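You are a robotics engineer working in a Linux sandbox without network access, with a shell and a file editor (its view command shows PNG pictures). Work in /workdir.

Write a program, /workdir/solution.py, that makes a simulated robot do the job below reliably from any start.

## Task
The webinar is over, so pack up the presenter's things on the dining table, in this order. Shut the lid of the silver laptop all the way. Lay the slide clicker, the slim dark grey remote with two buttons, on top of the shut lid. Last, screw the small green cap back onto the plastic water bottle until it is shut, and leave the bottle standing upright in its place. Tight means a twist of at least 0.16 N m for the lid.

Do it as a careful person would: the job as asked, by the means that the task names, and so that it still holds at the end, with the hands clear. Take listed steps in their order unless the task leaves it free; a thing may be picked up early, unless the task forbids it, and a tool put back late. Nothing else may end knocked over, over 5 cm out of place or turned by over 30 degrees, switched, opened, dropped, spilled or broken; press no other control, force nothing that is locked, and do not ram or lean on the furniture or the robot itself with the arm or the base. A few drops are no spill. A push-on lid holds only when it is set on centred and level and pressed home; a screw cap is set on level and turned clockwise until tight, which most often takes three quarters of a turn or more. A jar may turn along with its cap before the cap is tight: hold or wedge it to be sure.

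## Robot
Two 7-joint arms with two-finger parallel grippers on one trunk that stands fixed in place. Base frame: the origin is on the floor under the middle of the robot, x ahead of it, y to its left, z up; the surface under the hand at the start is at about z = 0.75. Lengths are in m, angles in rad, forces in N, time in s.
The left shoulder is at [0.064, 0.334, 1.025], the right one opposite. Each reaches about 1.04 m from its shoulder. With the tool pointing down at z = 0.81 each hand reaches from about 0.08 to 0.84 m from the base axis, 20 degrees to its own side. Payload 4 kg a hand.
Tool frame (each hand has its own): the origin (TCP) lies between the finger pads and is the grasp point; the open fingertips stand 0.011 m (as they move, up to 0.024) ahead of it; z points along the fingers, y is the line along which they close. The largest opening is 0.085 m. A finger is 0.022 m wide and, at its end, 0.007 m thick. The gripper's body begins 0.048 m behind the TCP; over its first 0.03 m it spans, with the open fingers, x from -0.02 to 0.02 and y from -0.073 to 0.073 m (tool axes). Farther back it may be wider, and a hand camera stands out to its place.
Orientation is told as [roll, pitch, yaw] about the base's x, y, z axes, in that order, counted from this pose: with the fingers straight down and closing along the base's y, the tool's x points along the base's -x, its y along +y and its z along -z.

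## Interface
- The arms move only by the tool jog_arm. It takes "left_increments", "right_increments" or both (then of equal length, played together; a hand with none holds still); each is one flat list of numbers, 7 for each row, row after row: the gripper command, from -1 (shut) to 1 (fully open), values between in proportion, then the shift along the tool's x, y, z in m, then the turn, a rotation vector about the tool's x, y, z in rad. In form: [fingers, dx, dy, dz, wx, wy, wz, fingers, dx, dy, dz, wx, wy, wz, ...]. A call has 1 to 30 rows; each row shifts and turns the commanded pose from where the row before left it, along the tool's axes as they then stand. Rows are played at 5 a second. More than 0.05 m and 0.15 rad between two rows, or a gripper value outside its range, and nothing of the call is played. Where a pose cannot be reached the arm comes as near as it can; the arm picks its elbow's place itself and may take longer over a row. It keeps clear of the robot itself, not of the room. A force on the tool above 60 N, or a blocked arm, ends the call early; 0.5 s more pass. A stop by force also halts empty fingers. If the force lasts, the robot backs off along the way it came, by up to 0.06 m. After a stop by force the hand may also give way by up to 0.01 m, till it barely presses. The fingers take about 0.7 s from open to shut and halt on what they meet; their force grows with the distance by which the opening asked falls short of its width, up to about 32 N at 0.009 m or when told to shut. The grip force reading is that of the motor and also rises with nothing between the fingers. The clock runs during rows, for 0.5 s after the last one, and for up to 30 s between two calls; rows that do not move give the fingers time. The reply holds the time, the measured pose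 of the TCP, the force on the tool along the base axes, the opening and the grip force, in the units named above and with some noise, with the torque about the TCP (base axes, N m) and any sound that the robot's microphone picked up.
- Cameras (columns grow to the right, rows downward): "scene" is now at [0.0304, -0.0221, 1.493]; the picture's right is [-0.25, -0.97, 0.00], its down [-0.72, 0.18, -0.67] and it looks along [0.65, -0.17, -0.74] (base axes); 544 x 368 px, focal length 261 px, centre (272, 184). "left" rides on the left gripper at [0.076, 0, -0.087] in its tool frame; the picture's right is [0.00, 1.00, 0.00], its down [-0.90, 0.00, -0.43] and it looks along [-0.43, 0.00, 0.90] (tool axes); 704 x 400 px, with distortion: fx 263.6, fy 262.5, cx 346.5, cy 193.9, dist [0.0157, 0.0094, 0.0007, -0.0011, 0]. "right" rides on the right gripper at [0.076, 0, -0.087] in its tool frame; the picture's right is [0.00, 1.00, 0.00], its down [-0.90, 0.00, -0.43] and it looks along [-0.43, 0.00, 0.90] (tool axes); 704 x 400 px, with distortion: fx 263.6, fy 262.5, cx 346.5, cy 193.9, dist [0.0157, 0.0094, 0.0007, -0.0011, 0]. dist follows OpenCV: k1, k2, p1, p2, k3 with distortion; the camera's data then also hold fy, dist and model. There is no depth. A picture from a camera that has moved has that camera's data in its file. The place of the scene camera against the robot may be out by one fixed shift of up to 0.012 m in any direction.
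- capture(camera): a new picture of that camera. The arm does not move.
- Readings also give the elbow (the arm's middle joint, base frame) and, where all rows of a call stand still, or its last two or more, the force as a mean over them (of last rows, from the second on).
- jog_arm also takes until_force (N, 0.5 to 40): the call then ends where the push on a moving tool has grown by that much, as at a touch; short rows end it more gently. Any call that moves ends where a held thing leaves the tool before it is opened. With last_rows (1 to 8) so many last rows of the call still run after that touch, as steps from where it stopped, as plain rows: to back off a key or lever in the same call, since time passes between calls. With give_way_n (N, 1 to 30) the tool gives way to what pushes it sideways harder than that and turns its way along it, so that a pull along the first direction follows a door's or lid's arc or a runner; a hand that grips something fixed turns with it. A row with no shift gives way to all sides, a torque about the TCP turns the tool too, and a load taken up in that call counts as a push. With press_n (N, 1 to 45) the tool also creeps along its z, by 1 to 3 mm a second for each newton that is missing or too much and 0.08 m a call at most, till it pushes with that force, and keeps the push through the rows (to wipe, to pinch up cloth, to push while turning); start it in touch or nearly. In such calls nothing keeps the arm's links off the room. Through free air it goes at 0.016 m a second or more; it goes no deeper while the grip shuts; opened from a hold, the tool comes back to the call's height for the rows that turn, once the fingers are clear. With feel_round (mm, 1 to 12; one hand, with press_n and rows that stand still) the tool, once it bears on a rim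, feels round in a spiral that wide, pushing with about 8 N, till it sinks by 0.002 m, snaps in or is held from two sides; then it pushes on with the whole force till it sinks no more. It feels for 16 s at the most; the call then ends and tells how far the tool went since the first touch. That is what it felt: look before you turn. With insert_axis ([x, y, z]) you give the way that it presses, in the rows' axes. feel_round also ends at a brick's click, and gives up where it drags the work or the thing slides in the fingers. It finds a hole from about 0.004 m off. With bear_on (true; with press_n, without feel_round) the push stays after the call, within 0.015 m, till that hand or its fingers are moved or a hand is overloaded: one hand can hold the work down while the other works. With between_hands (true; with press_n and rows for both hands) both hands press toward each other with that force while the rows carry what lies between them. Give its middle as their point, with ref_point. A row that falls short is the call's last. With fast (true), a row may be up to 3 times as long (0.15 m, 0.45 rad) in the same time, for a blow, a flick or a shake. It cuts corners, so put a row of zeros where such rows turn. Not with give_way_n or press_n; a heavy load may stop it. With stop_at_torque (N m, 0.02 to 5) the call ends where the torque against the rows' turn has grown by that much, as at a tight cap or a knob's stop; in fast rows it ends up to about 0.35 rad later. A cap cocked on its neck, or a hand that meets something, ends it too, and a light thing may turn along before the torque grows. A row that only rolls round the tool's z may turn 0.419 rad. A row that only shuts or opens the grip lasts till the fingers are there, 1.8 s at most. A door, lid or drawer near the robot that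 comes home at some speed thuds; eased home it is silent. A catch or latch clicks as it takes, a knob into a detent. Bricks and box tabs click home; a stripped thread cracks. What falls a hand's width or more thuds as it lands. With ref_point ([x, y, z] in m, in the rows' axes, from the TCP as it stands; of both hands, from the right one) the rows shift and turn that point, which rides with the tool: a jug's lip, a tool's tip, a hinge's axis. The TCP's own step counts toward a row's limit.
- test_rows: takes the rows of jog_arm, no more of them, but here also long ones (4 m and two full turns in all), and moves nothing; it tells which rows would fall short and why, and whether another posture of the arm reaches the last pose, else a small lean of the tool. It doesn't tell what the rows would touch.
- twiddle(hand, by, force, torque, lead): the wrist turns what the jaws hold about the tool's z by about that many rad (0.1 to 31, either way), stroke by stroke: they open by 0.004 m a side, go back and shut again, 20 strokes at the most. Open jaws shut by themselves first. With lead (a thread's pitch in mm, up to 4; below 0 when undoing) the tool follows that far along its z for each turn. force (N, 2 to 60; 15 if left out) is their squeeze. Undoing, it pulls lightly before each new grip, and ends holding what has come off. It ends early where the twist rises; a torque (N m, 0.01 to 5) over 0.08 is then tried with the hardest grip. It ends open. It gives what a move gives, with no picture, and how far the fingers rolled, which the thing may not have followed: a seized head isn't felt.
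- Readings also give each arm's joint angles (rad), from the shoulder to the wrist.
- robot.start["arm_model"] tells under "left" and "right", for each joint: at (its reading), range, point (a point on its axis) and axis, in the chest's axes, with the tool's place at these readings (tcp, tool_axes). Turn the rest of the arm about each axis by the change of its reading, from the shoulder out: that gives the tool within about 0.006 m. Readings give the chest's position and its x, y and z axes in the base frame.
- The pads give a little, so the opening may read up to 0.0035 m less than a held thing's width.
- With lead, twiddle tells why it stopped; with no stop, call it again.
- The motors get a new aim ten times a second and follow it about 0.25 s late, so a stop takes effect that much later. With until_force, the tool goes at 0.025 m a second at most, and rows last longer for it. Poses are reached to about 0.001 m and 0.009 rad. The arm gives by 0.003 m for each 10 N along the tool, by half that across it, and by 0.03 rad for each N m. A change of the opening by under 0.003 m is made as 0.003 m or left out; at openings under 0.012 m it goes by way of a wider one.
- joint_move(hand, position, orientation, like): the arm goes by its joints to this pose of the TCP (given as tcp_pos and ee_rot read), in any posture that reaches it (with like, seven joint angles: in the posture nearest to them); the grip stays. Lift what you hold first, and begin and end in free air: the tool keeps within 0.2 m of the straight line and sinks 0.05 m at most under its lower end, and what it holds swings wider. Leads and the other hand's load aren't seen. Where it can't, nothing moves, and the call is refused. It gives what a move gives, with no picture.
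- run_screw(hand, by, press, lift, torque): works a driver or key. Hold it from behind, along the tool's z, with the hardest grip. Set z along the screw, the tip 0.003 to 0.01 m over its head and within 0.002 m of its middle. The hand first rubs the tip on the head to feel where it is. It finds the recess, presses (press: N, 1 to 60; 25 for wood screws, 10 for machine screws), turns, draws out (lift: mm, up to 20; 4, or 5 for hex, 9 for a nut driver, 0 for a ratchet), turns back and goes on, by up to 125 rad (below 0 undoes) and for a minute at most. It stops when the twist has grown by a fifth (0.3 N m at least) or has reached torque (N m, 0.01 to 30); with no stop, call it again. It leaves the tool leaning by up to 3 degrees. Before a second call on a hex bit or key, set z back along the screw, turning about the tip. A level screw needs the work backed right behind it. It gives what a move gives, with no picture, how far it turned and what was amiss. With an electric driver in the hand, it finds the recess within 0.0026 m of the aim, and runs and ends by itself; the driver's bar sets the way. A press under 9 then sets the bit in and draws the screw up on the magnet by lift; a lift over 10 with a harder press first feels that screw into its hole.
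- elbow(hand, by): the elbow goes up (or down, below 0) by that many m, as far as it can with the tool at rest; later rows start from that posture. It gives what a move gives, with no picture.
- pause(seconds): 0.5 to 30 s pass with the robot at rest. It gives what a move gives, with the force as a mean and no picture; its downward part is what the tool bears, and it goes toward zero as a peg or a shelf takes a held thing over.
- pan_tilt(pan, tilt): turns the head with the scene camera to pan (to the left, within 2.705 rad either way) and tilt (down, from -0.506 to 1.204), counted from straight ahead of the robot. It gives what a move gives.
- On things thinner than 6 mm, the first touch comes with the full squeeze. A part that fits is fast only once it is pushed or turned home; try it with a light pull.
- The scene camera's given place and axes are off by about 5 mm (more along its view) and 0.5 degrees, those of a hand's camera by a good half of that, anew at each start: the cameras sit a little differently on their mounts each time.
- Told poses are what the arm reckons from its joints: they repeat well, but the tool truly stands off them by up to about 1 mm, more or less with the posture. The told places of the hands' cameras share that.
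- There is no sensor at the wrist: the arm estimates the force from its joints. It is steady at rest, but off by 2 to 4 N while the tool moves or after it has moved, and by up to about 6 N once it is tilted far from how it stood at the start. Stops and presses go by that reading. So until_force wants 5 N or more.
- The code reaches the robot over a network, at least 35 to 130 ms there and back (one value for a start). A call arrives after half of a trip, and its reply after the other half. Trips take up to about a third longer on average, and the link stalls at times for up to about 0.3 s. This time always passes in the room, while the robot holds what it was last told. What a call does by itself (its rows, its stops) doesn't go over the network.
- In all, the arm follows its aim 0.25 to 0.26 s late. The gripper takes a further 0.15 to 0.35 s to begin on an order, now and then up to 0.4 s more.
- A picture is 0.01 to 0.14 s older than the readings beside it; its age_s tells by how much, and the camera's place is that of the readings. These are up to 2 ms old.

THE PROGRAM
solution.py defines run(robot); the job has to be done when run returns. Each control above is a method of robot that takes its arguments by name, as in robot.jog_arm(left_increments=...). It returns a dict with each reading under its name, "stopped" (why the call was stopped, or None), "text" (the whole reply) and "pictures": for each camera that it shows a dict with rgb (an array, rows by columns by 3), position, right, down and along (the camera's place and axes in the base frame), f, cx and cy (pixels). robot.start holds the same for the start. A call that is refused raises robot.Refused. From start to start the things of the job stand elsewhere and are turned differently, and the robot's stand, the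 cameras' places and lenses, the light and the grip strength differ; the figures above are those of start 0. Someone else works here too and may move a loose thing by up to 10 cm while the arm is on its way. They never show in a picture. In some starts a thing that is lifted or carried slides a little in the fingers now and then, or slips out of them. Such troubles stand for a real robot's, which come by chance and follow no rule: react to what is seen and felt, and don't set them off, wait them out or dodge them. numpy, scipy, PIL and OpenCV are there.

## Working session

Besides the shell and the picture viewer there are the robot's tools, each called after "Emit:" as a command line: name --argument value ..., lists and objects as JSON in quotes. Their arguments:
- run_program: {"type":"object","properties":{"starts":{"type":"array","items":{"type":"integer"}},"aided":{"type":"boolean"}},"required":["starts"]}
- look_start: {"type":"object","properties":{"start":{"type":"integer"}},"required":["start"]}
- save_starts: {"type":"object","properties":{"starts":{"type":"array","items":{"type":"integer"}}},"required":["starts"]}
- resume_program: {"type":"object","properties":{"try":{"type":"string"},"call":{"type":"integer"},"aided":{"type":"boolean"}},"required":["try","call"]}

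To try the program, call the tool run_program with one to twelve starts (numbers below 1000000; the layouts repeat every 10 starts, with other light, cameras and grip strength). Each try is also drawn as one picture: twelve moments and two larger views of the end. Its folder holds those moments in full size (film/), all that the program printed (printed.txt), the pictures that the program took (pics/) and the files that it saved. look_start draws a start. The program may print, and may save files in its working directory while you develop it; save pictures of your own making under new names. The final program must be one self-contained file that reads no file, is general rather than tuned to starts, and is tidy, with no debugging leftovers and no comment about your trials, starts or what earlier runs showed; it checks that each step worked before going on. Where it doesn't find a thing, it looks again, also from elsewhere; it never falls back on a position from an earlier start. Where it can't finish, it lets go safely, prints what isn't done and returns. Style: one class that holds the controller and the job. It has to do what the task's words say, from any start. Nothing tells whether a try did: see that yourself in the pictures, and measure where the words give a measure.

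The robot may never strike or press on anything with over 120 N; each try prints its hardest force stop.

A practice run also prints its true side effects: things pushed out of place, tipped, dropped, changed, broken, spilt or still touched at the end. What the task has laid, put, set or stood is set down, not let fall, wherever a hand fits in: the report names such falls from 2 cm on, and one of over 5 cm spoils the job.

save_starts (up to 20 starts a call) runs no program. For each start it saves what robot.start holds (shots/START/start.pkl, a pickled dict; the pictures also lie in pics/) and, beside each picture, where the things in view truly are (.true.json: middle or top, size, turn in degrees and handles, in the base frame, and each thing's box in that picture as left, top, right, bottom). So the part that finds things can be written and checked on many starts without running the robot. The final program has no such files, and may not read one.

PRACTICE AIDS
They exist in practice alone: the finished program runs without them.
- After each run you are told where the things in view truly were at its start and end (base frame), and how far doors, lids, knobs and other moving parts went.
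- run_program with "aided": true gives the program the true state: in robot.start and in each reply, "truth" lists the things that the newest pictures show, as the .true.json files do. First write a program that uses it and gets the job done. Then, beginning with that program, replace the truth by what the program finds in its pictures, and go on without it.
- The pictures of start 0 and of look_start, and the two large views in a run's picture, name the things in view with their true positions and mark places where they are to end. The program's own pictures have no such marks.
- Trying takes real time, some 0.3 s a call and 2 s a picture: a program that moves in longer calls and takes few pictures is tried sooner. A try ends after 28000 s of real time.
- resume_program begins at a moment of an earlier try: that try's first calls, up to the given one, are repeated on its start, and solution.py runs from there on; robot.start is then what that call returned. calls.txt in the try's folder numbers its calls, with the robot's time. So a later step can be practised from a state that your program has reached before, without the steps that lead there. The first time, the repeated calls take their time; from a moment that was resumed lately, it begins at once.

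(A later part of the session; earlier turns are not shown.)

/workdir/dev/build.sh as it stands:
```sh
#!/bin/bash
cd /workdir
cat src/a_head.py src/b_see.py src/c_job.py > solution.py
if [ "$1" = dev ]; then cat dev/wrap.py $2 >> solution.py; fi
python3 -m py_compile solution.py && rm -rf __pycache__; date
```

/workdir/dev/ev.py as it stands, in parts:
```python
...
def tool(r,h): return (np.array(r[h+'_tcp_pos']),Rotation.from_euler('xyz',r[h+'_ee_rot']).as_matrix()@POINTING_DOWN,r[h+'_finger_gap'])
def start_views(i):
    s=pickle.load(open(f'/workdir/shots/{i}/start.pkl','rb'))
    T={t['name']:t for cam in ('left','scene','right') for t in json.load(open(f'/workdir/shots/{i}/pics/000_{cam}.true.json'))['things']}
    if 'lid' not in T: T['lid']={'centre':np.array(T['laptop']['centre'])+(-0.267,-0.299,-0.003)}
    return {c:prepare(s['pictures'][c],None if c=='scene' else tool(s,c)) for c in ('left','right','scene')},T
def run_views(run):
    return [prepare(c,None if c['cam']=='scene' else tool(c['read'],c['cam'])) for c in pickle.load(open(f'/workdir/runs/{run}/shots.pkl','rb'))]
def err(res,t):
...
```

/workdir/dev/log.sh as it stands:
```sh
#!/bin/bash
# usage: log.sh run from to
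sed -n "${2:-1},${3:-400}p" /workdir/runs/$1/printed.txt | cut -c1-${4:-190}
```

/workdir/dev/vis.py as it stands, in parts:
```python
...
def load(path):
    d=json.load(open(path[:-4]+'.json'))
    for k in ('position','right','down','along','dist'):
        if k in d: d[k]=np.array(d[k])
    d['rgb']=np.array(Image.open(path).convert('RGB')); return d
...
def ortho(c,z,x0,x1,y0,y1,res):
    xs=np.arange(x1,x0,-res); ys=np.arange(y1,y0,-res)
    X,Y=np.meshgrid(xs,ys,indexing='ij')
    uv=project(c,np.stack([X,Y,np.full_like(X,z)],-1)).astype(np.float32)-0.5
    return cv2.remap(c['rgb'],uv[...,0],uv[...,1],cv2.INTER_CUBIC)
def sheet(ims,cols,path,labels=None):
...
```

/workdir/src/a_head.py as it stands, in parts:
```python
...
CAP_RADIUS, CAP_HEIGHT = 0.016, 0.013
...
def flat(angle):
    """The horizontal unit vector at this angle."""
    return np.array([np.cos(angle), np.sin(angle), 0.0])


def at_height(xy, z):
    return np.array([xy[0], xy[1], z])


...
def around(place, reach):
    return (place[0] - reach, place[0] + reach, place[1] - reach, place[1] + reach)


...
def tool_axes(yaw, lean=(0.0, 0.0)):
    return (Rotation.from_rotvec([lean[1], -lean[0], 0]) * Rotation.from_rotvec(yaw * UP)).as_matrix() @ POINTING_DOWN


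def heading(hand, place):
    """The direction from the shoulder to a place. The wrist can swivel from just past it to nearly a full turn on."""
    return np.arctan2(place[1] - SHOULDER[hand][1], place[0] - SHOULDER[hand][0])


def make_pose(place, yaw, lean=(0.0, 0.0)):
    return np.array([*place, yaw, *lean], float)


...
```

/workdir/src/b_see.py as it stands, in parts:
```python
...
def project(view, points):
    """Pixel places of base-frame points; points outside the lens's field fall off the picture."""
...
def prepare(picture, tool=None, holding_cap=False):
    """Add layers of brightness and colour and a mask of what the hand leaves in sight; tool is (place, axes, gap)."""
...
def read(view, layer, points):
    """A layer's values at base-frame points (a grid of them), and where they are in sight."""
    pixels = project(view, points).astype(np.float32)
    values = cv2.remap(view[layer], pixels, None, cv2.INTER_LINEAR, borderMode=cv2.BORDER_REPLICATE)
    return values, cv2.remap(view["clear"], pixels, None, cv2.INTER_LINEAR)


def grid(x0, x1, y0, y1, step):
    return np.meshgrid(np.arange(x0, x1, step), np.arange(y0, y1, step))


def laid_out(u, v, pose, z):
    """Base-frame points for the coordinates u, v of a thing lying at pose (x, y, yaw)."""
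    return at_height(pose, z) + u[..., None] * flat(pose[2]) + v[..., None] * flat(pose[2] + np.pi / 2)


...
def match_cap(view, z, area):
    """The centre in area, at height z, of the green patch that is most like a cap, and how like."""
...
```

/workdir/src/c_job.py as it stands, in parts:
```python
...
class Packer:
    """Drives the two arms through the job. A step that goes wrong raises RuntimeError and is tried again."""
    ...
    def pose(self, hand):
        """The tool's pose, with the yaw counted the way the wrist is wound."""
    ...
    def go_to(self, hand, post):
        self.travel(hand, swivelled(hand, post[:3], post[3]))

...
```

```bash
cd /workdir && dev/log.sh 012_start9 20 46 200; dev/log.sh 012_start5 20 47 200
```

```text
#18 t=43.3 l travel<pick [0.4561, -0.2386, 0.874] [0.005, -0.007, 2.082] F [1.7, 2.9, -1.8] Tz 0.04 g 0.0559 0.1
#20 pic6 left look_again<pick s=[0.464, -0.257, 0.759],-60.0,0 w=[0.468, -0.389, 0.856],163.0,0 l=[0.5, -0.15, 0.756],0.0,0 [0.4553, -0.2381, 0.8731]
      match_clicker [ 0.4635 -0.2576  5.2285] 0.997 1.0s
      match_clicker [ 0.4281 -0.2574  2.1966] 0.498 1.0s
#21 t=47.6 l travel<pick [0.4586, -0.2482, 0.8042] [-0.002, 0.002, 2.089] F [1.2, 1.8, -1.3] Tz -0.12 g 0.0559 0.1
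#23 pic7 left look_again<pick s=[0.497, -0.298, 0.759],-61.0,0 w=[0.468, -0.389, 0.856],163.0,0 l=[0.5, -0.15, 0.756],0.0,0 [0.4583, -0.2477, 0.8032]
      match_clicker [ 0.4979 -0.2984  5.2346] 0.911 1.2s
      match_clicker [ 0.4282 -0.1898  1.5769] 0.433 1.0s
#24 t=52.4 l to_height<pick [0.4583, -0.2474, 0.8736] [-0.002, 0.002, 2.091] F [0.5, 0.3, -0.6] Tz -0.07 g 0.0559 0.1
#25 t=56.9 l travel<go_to [0.4207, 0.3611, 1.1477] [0.0, 0.003, 0.88] F [1.6, 1.1, -2.1] Tz -0.04 g 0.0851 0.0
#26 t=60.9 r travel<pick [0.493, -0.2907, 0.8726] [-0.003, -0.007, -1.052] F [-0.3, 0.2, -1.0] Tz -0.04 g 0.0564 0.0
#28 pic8 right look_again<pick s=[0.497, -0.298, 0.759],-61.0,0 w=[0.468, -0.389, 0.856],163.0,0 l=[0.5, -0.15, 0.756],0.0,0 [0.4929, -0.2905, 0.8724]
      match_clicker [ 0.4988 -0.3017  5.2364] 0.984 1.0s
      match_clicker [ 0.4503 -0.3272  0.0733] 0.53 1.0s
#29 t=65.4 r travel<pick [0.4916, -0.2905, 0.8026] [-0.001, 0.0, -1.044] F [-0.7, -1.3, -0.5] Tz -0.1 g 0.0564 0.0
#31 pic9 right look_again<pick s=[0.497, -0.298, 0.759],-61.0,0 w=[0.468, -0.389, 0.856],163.0,0 l=[0.5, -0.15, 0.756],0.0,0 [0.4918, -0.2907, 0.8029]
      match_clicker [ 0.4988 -0.3016  5.2433] 0.979 1.0s
      match_clicker [ 0.4495 -0.2663  3.4956] 0.52 1.0s
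#32 t=70.2 r pick<fetch [0.4929, -0.2898, 0.8031] [0.0, 0.0, -1.045] F [-0.8, -1.0, 0.1] Tz -0.14 g 0.0564 0.1
#33 t=74.0 r touch_down<pick [0.4926, -0.2899, 0.7696] [0.0, 0.0, -1.045] F [-1.4, -1.5, 0.3] Tz -0.07 g 0.0559 0.1 stopped in row 16 (right hand): FORCE
#34 t=74.8 r to_height<pick [0.4925, -0.2892, 0.7763] [0.0, -0.002, -1.044] F [-0.9, -1.1, -1.7] Tz -0.11 g 0.0564 0.1
#35 t=76.8 r fingers<grasp [0.4927, -0.2894, 0.776] [0.0, -0.002, -1.045] F [-0.5, -1.1, -1.0] Tz -0.09 g 0.034 30.3
#36 t=78.6 r to_height<set_down [0.4927, -0.2898, 0.8219] [0.002, -0.002, -1.045] F [-0.4, -1.6, -0.6] Tz -0.12 g 0.0 24.1 stopped in row 4 (right hand): the held thing left the tool
Trouble: the clicker slipped out of the fingers.
#37 t=79.8 r to_height<let_go [0.4924, -0.2896, 0.8751] [0.002, -0.002, -1.045] F [-0.6, -1.0, -0.6] Tz -0.11 g 0.0 24.5
#38 t=83.1 r travel<go_to [0.3003, -0.559, 1.1801] [0.0, 0.007, -1.45] F [-0.4, -0.2, -0.7] Tz 0.01 g 0.0851 0.1
#39 t=86.4 r travel<pick [0.4922, -0.2935, 0.8712] [-0.007, -0.007, -1.037] F [0.3, -1.7, 1.5] Tz 0.03 g 0.0564 0.0
#18 t=44.6 l travel<pick [0.4634, -0.2311, 0.8742] [0.003, 0.002, -0.293] F [0.8, -0.7, -0.8] Tz 0.07 g 0.0563 0.0
#20 pic6 left look_again<pick s=[0.464, -0.229, 0.759],-19.0,0 w=[0.665, -0.183, 0.856],46.0,0 l=[0.45, -0.1, 0.756],0.0,0 [0.4634, -0.231, 0.8739]
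      match_clicker [ 0.4633 -0.2306  6.0011] 0.948 1.2s
      match_clicker [ 0.3981 -0.1954  1.6544] 0.379 1.0s
#21 t=49.0 l travel<pick [0.4635, -0.2312, 0.804] [-0.002, -0.002, -0.286] F [-0.9, -1.3, 1.3] Tz -0.11 g 0.0563 0.1
#23 pic7 left look_again<pick s=[0.464, -0.229, 0.759],-19.0,0 w=[0.665, -0.183, 0.856],46.0,0 l=[0.45, -0.1, 0.756],0.0,0 [0.464, -0.2307, 0.8036]
      match_clicker [ 0.4633 -0.2307  5.9716] 0.981 1.3s
      match_clicker [ 0.4234 -0.173   0.7786] 0.381 1.0s
#24 t=53.9 l pick<fetch [0.4629, -0.231, 0.8027] [-0.004, 0.0, -0.286] F [-0.5, -0.3, 0.3] Tz 0.0 g 0.0563 0.0
#25 t=57.7 l touch_down<pick [0.4626, -0.2315, 0.7696] [-0.002, 0.0, -0.284] F [-0.9, 0.6, 1.5] Tz 0.13 g 0.0563 0.0 stopped in row 16 (left hand): FORCE
#26 t=58.5 l to_height<pick [0.4626, -0.2314, 0.7755] [-0.003, 0.002, -0.286] F [-0.9, -0.8, -2.1] Tz -0.04 g 0.0563 0.1
#27 t=60.1 l fingers<grasp [0.4627, -0.2315, 0.7755] [-0.003, 0.0, -0.286] F [-0.5, -1.3, -1.5] Tz -0.04 g 0.0339 28.8
#28 t=61.4 l to_height<set_down [0.4634, -0.2309, 0.8213] [-0.003, 0.002, -0.286] F [0.4, -0.5, -0.9] Tz 0.03 g 0.0339 29.3
#29 t=62.7 l travel<set_down [0.5105, -0.1504, 0.8218] [-0.003, 0.0, -0.033] F [-1.5, -0.2, -0.9] Tz -0.01 g 0.0 23.3 stopped in row 4 (left hand): the held thing left the tool
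Trouble: the clicker slipped out of the fingers.
#30 t=63.9 l to_height<let_go [0.5103, -0.1502, 0.8753] [0.0, 0.0, -0.035] F [-0.8, -1.0, -0.8] Tz 0.07 g 0.0 23.3
#31 t=65.1 l travel<pick [0.4635, -0.2308, 0.8726] [0.0, 0.002, -0.309] F [-0.5, -0.9, -0.4] Tz 0.08 g 0.0563 0.0
#33 pic8 left look_again<pick s=[0.487, -0.196, 0.759],-10.0,0 w=[0.665, -0.183, 0.856],46.0,0 l=[0.45, -0.1, 0.756],0.0,0 [0.4634, -0.2307, 0.8729]
      match_clicker [ 0.4855 -0.1968  6.1207] 0.979 0.9s
      match_clicker [ 0.3683 -0.2351  3.2169] 0.405 1.1s
#34 t=69.0 l to_height<pick [0.4634, -0.2307, 0.8728] [-0.003, 0.002, -0.307] F [-0.3, -0.3, 0.0] Tz 0.08 g 0.0563 0.1
#35 t=70.1 l travel<pick [0.4856, -0.1975, 0.874] [-0.002, -0.005, -0.164] F [-0.6, -0.6, -1.0] Tz 0.13 g 0.0563 0.0
#37 pic9 left look_again<pick s=[0.487, -0.196, 0.759],-10.0,0 w=[0.665, -0.183, 0.856],46.0,0 l=[0.45, -0.1, 0.756],0.0,0 [0.4856, -0.1973, 0.8731]
      match_clicker [ 0.4854 -0.1972  6.1213] 0.969 1.1s
      match_clicker [ 0.4203 -0.1759  1.3115] 0.404 1.0s
#38 t=74.6 l travel<pick [0.4853, -0.1964, 0.8031] [0.0, -0.004, -0.166] F [0.8, 0.2, -1.0] Tz 0.0 g 0.0563 0.1
#40 pic10 left look_again<pick s=[0.487, -0.196, 0.759],-10.0,0 w=[0.665, -0.183, 0.856],46.0,0 l=[0.45, -0.1, 0.756],0.0,0 [0.4852, -0.1965, 0.8032]
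      match_clicker [ 0.4853 -0.1974  6.126 ] 0.991 1.2s
```

```bash
cd /workdir && cat > dev/t11.py <<'E'
import sys; sys.path.insert(0,'/workdir/dev')
from ev import *
rows=[]
for f in sorted(glob.glob('/workdir/runs/*/shots.pkl')):
    run=f.split('/')[-2]
    if int(run[:3])<10: continue
    S=[c for c in pickle.load(open(f,'rb')) if c['tag'] in('see_neck','take_cap')][:4]
    if run=='012_start9': S=[c for c in pickle.load(open(f,'rb')) if c['tag'] in('see_neck','take_cap')][1:5]
    if len(S)<4: continue
    r=[]
    for c in S:
        rgb=c['rgb'].astype(np.float32); sm=cv2.GaussianBlur(rgb,(0,0),0.6)
        bal=np.minimum(np.median((sm[...,1:2]+2)/(sm+2),(0,1)),1); s=sm*bal
        lin=np.maximum(s[...,1]-np.maximum(s[...,0],s[...,2]),0)
        v=prepare(c)
        u=project(c,tool(c['read'],'right')[0]+[0,0,-0.019]).astype(int)
        cr=lambda a:a[u[1]-48:u[1]+48,u[0]-48:u[0]+48]
        g=lambda a:np.dstack([np.clip(cr(a),0,255).astype(np.uint8)]*3)
        r+= [cr(c['rgb']),g(v['green']*850),g(np.sqrt(lin)*25)]
    rows.append(np.hstack(r))
im=np.vstack(rows); cv2.imwrite('v/a.png',cv2.resize(im,None,fx=1.5,fy=1.5,interpolation=cv2.INTER_CUBIC)[...,::-1])
E
python3 dev/t11.py
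```

```text
(no output)
```

View /workdir/v/a.png

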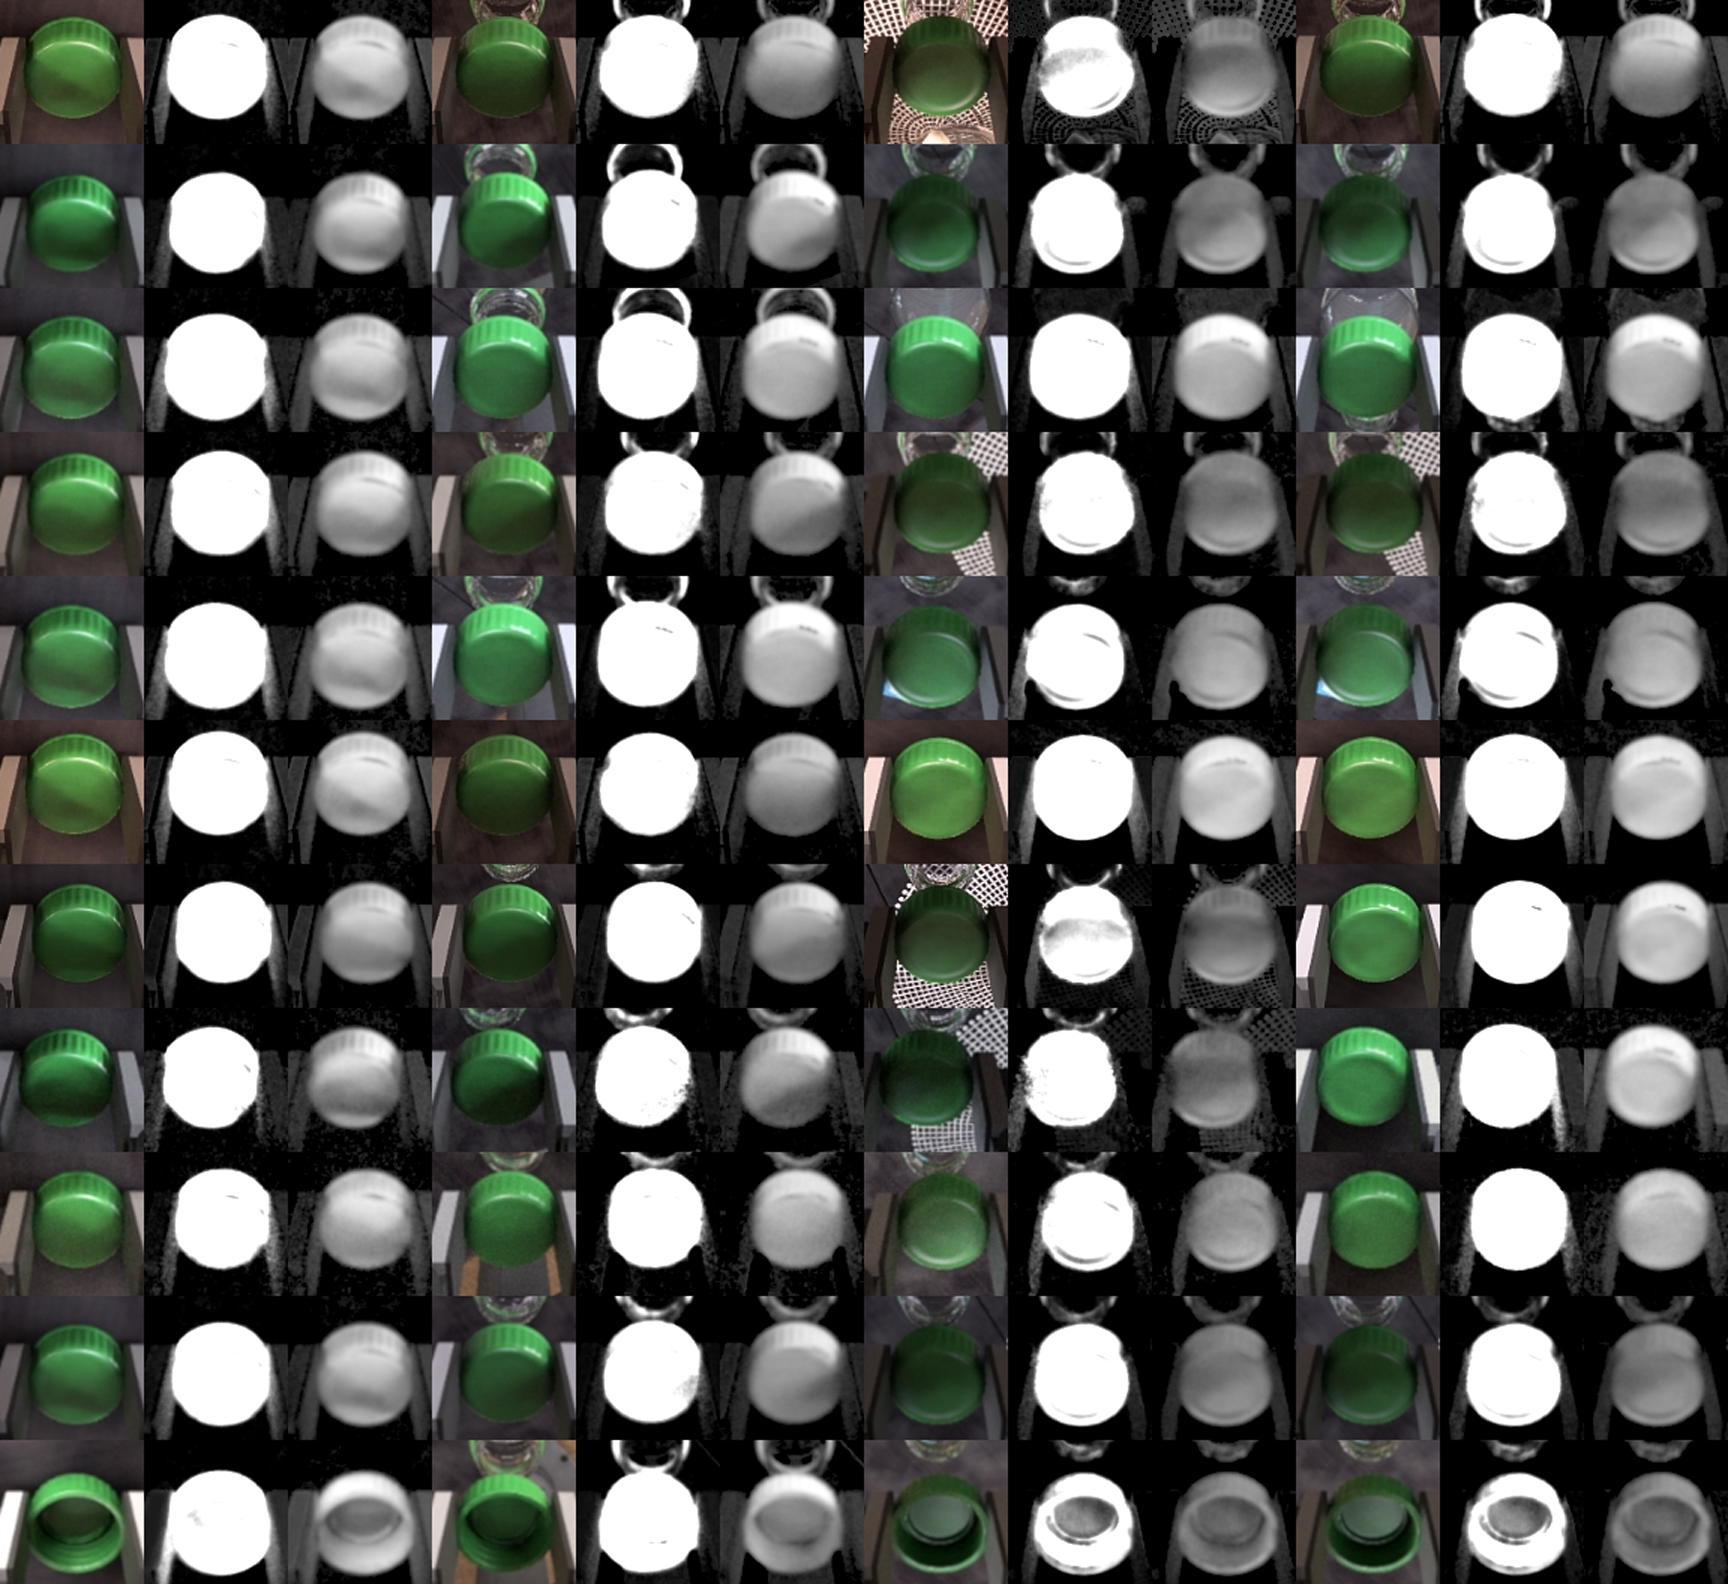

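```bash
cd /workdir && cat > dev/t12.py <<'E'
import sys; sys.path.insert(0,'/workdir/dev')
from ev import *
def cap_rows(view,centre):
    column,row=np.rint(project(view,centre)).astype(int)
    red,green,blue=view['rgb'][:,column-8:column+9].mean(1).T
    slope=np.gradient(cv2.GaussianBlur(green-(red+blue)/2,(0,0),1.0).ravel())
    top=row-45+np.argmax(slope[row-45:row-20]); bottom=row+20+np.argmin(slope[row+20:row+45])
    return top,bottom
def rough(view,centre):
    u,v=grid(-0.011,0.0111,-0.011,0.0111,0.0005)
    vals,_=read(view,'light',laid_out(u,v,(*centre[:2],0),centre[2]+CAP_HEIGHT/2))
    d=cv2.GaussianBlur(vals,(0,0),1.2)-cv2.GaussianBlur(vals,(0,0),3.5)
    return d[np.hypot(u,v)<0.01].std()
for f in sorted(glob.glob('/workdir/runs/*/shots.pkl')):
    run=f.split('/')[-2]
    if int(run[:3])<int(sys.argv[1]): continue
    out=[];out2=[]
    for c in pickle.load(open(f,'rb')):
        if c['tag'] not in('see_neck','take_cap'): continue
        v=prepare(c); p=tool(c['read'],'right')[0]+[0,0,-0.0195]
        t,b=cap_rows(v,p)
        if c['tag']=='take_cap': ref=(t,b); out.append(f'|{t},{b}')
        else: out.append(f'{t-ref[0]},{b-ref[1]}')
        xy,s=match_cap(v,p[2],around(p,0.012))
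        out2.append(f"{rough(v,at_height(xy,p[2]))*1000:.0f}")
    print(run,*out); print('      ',*out2)
E
python3 dev/t12.py 9
```

```text
009_start0 |208,275 -1,-1 0,0 |209,276 0,0 0,0 |206,274 0,0 1,0 |207,274 0,0 1,1 |206,273 0,0 1,1 |207,274 0,0 1,1
       11 12 9 11 15 9 10 13 9 10 15 9 10 14 9 10 14 9
009_start3
      
010_start0
      
010_start1
      
010_start2
      
010_start3 |202,269 0,-1 1,0 0,-1 1,0 |200,267 0,0 |200,266 0,1 1,1 0,1 1,1 |201,268 0,0 0,0 0,0 1,0 0,0 |201,268 1,0 |201,268 0,0 1,0 0,0 1,0 0,0
       15 11 16 11 16 12 10 13 10 18 10 18 13 10 16 11 17 11 13 11 11 11 18 10 18 10
011_start1 |211,275 0,0 -1,0 0,0 0,0 -1,0
       17 21 20 20 20 20
011_start2 |210,278 0,0 0,0 0,1 1,1 0,5 0,1 |209,277 0,0 1,1 0,0 1,1 0,0 1,1 0,0 1,1 |208,276 1,0 1,1 1,0 1,1 1,0 1,1 1,0 1,1
       12 12 9 10 11 8 10 10 9 10 9 10 9 10 10 10 11 8 11 11 11 10 11 11 11
011_start4 |205,272 0,0 0,0 0,0 0,0 0,0
       12 15 13 13 13 13
012_start2 |210,278 0,-1 0,0 0,0 0,0 0,0
       12 12 8 8 8 9
012_start3 |201,267 0,0 |202,269 |202,269
       15 11 12 12
012_start5 |205,270 0,0 0,0 |205,269
       13 13 15 14
012_start6 |205,269 0,0 2,0 |205,269 0,0 1,0 |205,269 1,1 2,0
       23 24 24 21 23 23 21 24 23
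012_start7 |205,268 0,0 0,1 |204,267 0,0 0,1 0,1 0,1 |204,268 0,-1 0,0 0,0 0,0 1,0
       13 12 29 14 14 28 23 32 12 14 31 30 30 25
012_start8 |210,276 0,-1 0,0 0,0 0,0 0,0
       13 11 13 13 13 13
012_start9 |211,277 |213,279 1,-1 1,1 1,1 1,1 1,1 |214,280 0,-1 0,0 0,0 1,0 1,0
       12 48 43 97 98 101 97 49 44 97 97 95 98
```

```bash
cd /workdir
cat > dev/x_reach.py <<'E'
def _main(log):
    P=Packer(log)
    P.go_to("right",(0.45,-0.2,1.1,np.pi))
    def rows(path):
        axes=[tool_axes(p[3],p[4:]) for p in path]
        return [float(v) for k in range(len(path)-1) for v in (0.0,*(axes[k].T@(path[k+1]-path[k])[:3]),*Rotation.from_matrix(axes[k].T@axes[k+1]).as_rotvec())]
    first=True
    for place in ((0.42,-0.05),(0.5,-0.1),(0.56,-0.02),(0.42,-0.25),(0.56,-0.3)):
        for s in np.arange(0.8,5.7,0.4):
            yaw=heading("right",place)+s
            path=[P.pose("right"),make_pose((*place,1.0),yaw),make_pose((*place,0.8),yaw)]+[make_pose((*place,0.785),yaw,t*flat(yaw)[:2]) for t in (0.34,0.68,0.34,0,-0.3,-0.6,-0.89)]
            r=log.r.test_rows(right_increments=rows(path))
            t=r['text']
            print(place,round(s,1),t[:330].replace('\n',' '))
E
dev/build.sh dev dev/x_reach.py
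```

```text
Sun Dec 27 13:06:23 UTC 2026
```

Emit:
run_program --starts '[4]' --aided true

```text
start 4: the program ran to its end; ended at 14 s after 66 calls; force stops 0; side effects: none; picture: runs/013_start4/film.png
truly, at the start (base frame, m): laptop lid middle [0.645, 0.071, 0.872], turned to 101.5 degrees (shut 0.0, open 105.0); slide clicker middle [0.531, -0.075, 0.759], turned 46.0 degrees; laptop middle [0.717, 0.199, 0.759], turned 151.0 degrees; water bottle middle [0.668, -0.239, 0.856], turned 54.0 degrees; left mouse button middle [0.395, 0.209, 0.771], slid to -0.0 (shut 0.0, open 0.001); right mouse button middle [0.369, 0.226, 0.771], slid to -0.0 (shut 0.0, open 0.001); computer mouse middle [0.396, 0.239, 0.768], turned 146.0 degrees
truly, at the end (base frame, m): laptop lid middle [0.645, 0.071, 0.872], turned to 101.5 degrees (shut 0.0, open 105.0); slide clicker middle [0.531, -0.075, 0.759], turned 46.0 degrees; laptop middle [0.717, 0.199, 0.759], turned 151.0 degrees; water bottle middle [0.668, -0.239, 0.856], turned 54.0 degrees; lid middle [0.45, -0.1, 0.756], turned 0.0 degrees; clicker back button middle [0.535, -0.071, 0.768], slid to -0.0 (shut 0.0, open 0.002); clicker next button middle [0.552, -0.053, 0.768], slid to -0.0 (shut 0.0, open 0.002); mouse wheel middle [0.382, 0.218, 0.772], turned to 0.0 degrees (shut 0.0, open 360.0); left mouse button middle [0.395, 0.209, 0.771], slid to -0.0 (shut 0.0, open 0.001); right mouse button middle [0.369, 0.226, 0.771], slid to -0.0 (shut 0.0, open 0.001); computer mouse middle [0.396, 0.239, 0.768], turned 146.0 degrees
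truly, parts that move: laptop lid turns from 0 (shut) to 105 (open) degrees: 101.5 at the start, 101.5 to 101.5 on the way, 101.5 at the end; left mouse button slides from 0 (shut) to 1 (open) mm: -0 at the start, -0 to -0 on the way, -0 at the end; right mouse button slides from 0 (shut) to 1 (open) mm: -0 at the start, -0 to -0 on the way, -0 at the end; clicker back button slides from 0 (shut) to 2 (open) mm: -0 at the start, -0 to -0 on the way, -0 at the end; clicker next button slides from 0 (shut) to 2 (open) mm: -0 at the start, -0 to -0 on the way, -0 at the end; mouse wheel turns from 0 (shut) to 360 (open) degrees: 0 at the start, 0 to 0 on the way, 0 at the end
, -0.02) 3.2 right hand would fall short: row 4, 5 (row 4: joint 6 at its end (1 is at the shoulder); short by 0.001 m and 0.175 rad; another posture of the arm reaches the last pose)
(0.56, -0.02) 3.6 right hand would fall short: row 4 (row 4: joint 6 at its end (1 is at the shoulder); short by 0.001 m and 0.14 rad; another posture of the arm reaches the last pose)
(0.56, -0.02) 4.0 every row is in reach
(0.56, -0.02) 4.4 every row is in reach
(0.56, -0.02) 4.8 every row is in reach
(0.56, -0.02) 5.2 every row is in reach
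(0.56, -0.02) 5.6 right hand would fall short: row 9 (row 9: joint 6 at its end (1 is at the shoulder); short by 0.0 m and 0.279 rad; no clear posture reaches the last pose from here; it does with the tool turned by [0.192, -0.401, -0.279] rad about the base axes)
(0.42, -0.25) 0.8 every row is in reach
(0.42, -0.25) 1.2 every row is in reach
(0.42, -0.25) 1.6 every row is in reach
(0.42, -0.25) 2.0 every row is in reach
(0.42, -0.25) 2.4 every row is in reach
(0.42, -0.25) 2.8 right hand would fall short: row 8, 9 (row 8: joint 4 at its end (1 is at the shoulder); short by 0.0 m and 0.14 rad; no clear posture reaches the last pose from here; it does with the tool turned by [-0.157, 0.017, -0.209] rad about the base axes)
(0.42, -0.25) 3.2 right hand would fall short: row 8, 9 (row 8: joint 4 at its end (1 is at the shoulder); short by 0.0 m and 0.157 rad; no clear posture reaches the last pose from here; it does with the tool turned by [0.314, 0.087, 0.401] rad about the base axes)
(0.42, -0.25) 3.6 right hand would fall short: row 8, 9 (row 8: joint 4 at its end (1 is at the shoulder); short by 0.0 m and 0.052 rad; no clear posture reaches the last pose from here; it does with the tool turned by [0.122, 0.105, 0.209] rad about the base axes)
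(0.42, -0.25) 4.0 every row is in reach
(0.42, -0.25) 4.4 every row is in reach
(0.42, -0.25) 4.8 every row is in reach
(0.42, -0.25) 5.2 every row is in reach
(0.42, -0.25) 5.6 every row is in reach
(0.56, -0.3) 0.8 every row is in reach
(0.56, -0.3) 1.2 every row is in reach
(0.56, -0.3) 1.6 every row is in reach
(0.56, -0.3) 2.0 every row is in reach
(0.56, -0.3) 2.4 every row is in reach
(0.56, -0.3) 2.8 every row is in reach
(0.56, -0.3) 3.2 every row is in reach
(0.56, -0.3) 3.6 every row is in reach
(0.56, -0.3) 4.0 every row is in reach
(0.56, -0.3) 4.4 every row is in reach
(0.56, -0.3) 4.8 every row is in reach
(0.56, -0.3) 5.2 every row is in reach
(0.56, -0.3) 5.6 every row is in reach
```

```bash
cd /workdir && sed -e 's/right hand would fall short: //; s/(1 is at the shoulder)//; s/; another posture.*//; s/; no clear posture.*//' runs/013_start4/printed.txt | grep -v "every row" | cut -c1-150; python3 - <<'E'
import json
T=json.load(open('/workdir/shots/0/pics/000_scene.true.json'))
for t in T['things']: print({k:v for k,v in t.items() if k in('name','centre','size','yaw')})
E
```

```text
#1 t=5.5 r travel<go_to [0.4509, -0.2001, 1.1003] [-0.002, 0.0, -2.822] F [-0.6, -0.3, 0.0] Tz 0.07 g 0.0852 0.1
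(0.42, -0.05) 3.2 row 9 (row 9: joint 4 at its end ; short by 0.0 m and 0.122 rad
(0.56, -0.02) 0.8 row 9 (row 9: joint 6 at its end ; short by 0.0 m and 0.209 rad
(0.56, -0.02) 2.8 row 4 (row 4: joint 6 at its end ; short by 0.0 m and 0.157 rad
(0.56, -0.02) 3.2 row 4, 5 (row 4: joint 6 at its end ; short by 0.001 m and 0.175 rad
(0.56, -0.02) 3.6 row 4 (row 4: joint 6 at its end ; short by 0.001 m and 0.14 rad
(0.56, -0.02) 5.6 row 9 (row 9: joint 6 at its end ; short by 0.0 m and 0.279 rad
(0.42, -0.25) 2.8 row 8, 9 (row 8: joint 4 at its end ; short by 0.0 m and 0.14 rad
(0.42, -0.25) 3.2 row 8, 9 (row 8: joint 4 at its end ; short by 0.0 m and 0.157 rad
(0.42, -0.25) 3.6 row 8, 9 (row 8: joint 4 at its end ; short by 0.0 m and 0.052 rad
{'name': 'laptop lid', 'centre': [0.595, -0.029, 0.872]}
{'name': 'slide clicker', 'centre': [0.333, -0.296, 0.759], 'size': [0.105, 0.034, 0.018], 'yaw': -71.0}
{'name': 'laptop', 'centre': [0.667, 0.099, 0.759], 'size': [0.352, 0.243, 0.016], 'yaw': 151.0}
{'name': 'water bottle', 'centre': [0.626, -0.427, 0.856], 'size': [0.064, 0.064, 0.213], 'yaw': -165.0}
{'name': 'left mouse button', 'centre': [0.345, 0.109, 0.771]}
{'name': 'clicker back button', 'centre': [0.335, -0.302, 0.768]}
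{'name': 'right mouse button', 'centre': [0.319, 0.126, 0.771]}
{'name': 'lid', 'centre': [0.4, -0.2, 0.756], 'size': [0.032, 0.032, 0.013], 'yaw': 0.0}
{'name': 'clicker next button', 'centre': [0.343, -0.324, 0.768]}
{'name': 'computer mouse', 'centre': [0.346, 0.139, 0.768], 'size': [0.058, 0.102, 0.027], 'yaw': 146.0}
```

```bash
cd /workdir && python3 - <<'E'
import sys; sys.path.insert(0,'dev')
from vis import *
ims=[]
for run in ('010_start0','012_start9','012_start3','012_start6'):
    S=pickle.load(open(f'runs/{run}/shots.pkl','rb'))
    c=S[3]
    im=ortho(c,0.75,0.2,1.1,-0.8,0.4,0.002).copy()
    for x in np.arange(0.2,1.1,0.1):
        r=int((1.1-x)/0.002); cv2.line(im,(0,r),(600,r),(0,255,255),1); cv2.putText(im,f'{x:.1f}',(2,r-2),0,0.4,(255,255,0),1)
    for y in np.arange(-0.8,0.4,0.1):
        r=int((0.4-y)/0.002); cv2.line(im,(r,0),(r,450),(0,255,255),1); cv2.putText(im,f'{y:.1f}',(r,445),0,0.4,(255,255,0),1)
    ims.append(im)
sheet(ims,2,'v/a.png',['0','9','3','6'])
for i in range(10):
    T={t['name']:t for cam in ('left','scene','right') for t in json.load(open(f'/workdir/shots/{i}/pics/000_{cam}.true.json'))['things']}
    print(i,*[(n[:6],T[n]['centre'][:2],T[n].get('yaw')) for n in ('laptop','slide clicker','water bottle')])
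E
```

```text
0 ('laptop', [0.667, 0.099], 151.0) ('slide ', [0.333, -0.296], -71.0) ('water ', [0.626, -0.427], -165.0)
1 ('laptop', [0.767, 0.149], 151.0) ('slide ', [0.472, -0.219], 168.0) ('water ', [0.625, -0.282], -162.0)
2 ('laptop', [0.717, 0.149], 151.0) ('slide ', [0.373, 0.01], -48.0) ('water ', [0.504, -0.447], -140.0)
3 ('laptop', [0.717, 0.149], 151.0) ('slide ', [0.545, -0.113], -72.0) ('water ', [0.658, -0.116], 135.0)
4 ('laptop', [0.717, 0.199], 151.0) ('slide ', [0.531, -0.075], 46.0) ('water ', [0.668, -0.239], 54.0)
5 ('laptop', [0.717, 0.199], 151.0) ('slide ', [0.464, -0.229], -19.0) ('water ', [0.665, -0.183], 46.0)
6 ('laptop', [0.717, 0.199], 151.0) ('slide ', [0.463, -0.203], 15.0) ('water ', [0.621, -0.199], -89.0)
7 ('laptop', [0.717, 0.199], 151.0) ('slide ', [0.403, -0.171], -153.0) ('water ', [0.494, -0.364], -93.0)
8 ('laptop', [0.717, 0.149], 151.0) ('slide ', [0.425, -0.039], -72.0) ('water ', [0.625, -0.315], 27.0)
9 ('laptop', [0.767, 0.149], 151.0) ('slide ', [0.464, -0.257], -60.0) ('water ', [0.468, -0.389], 163.0)
```

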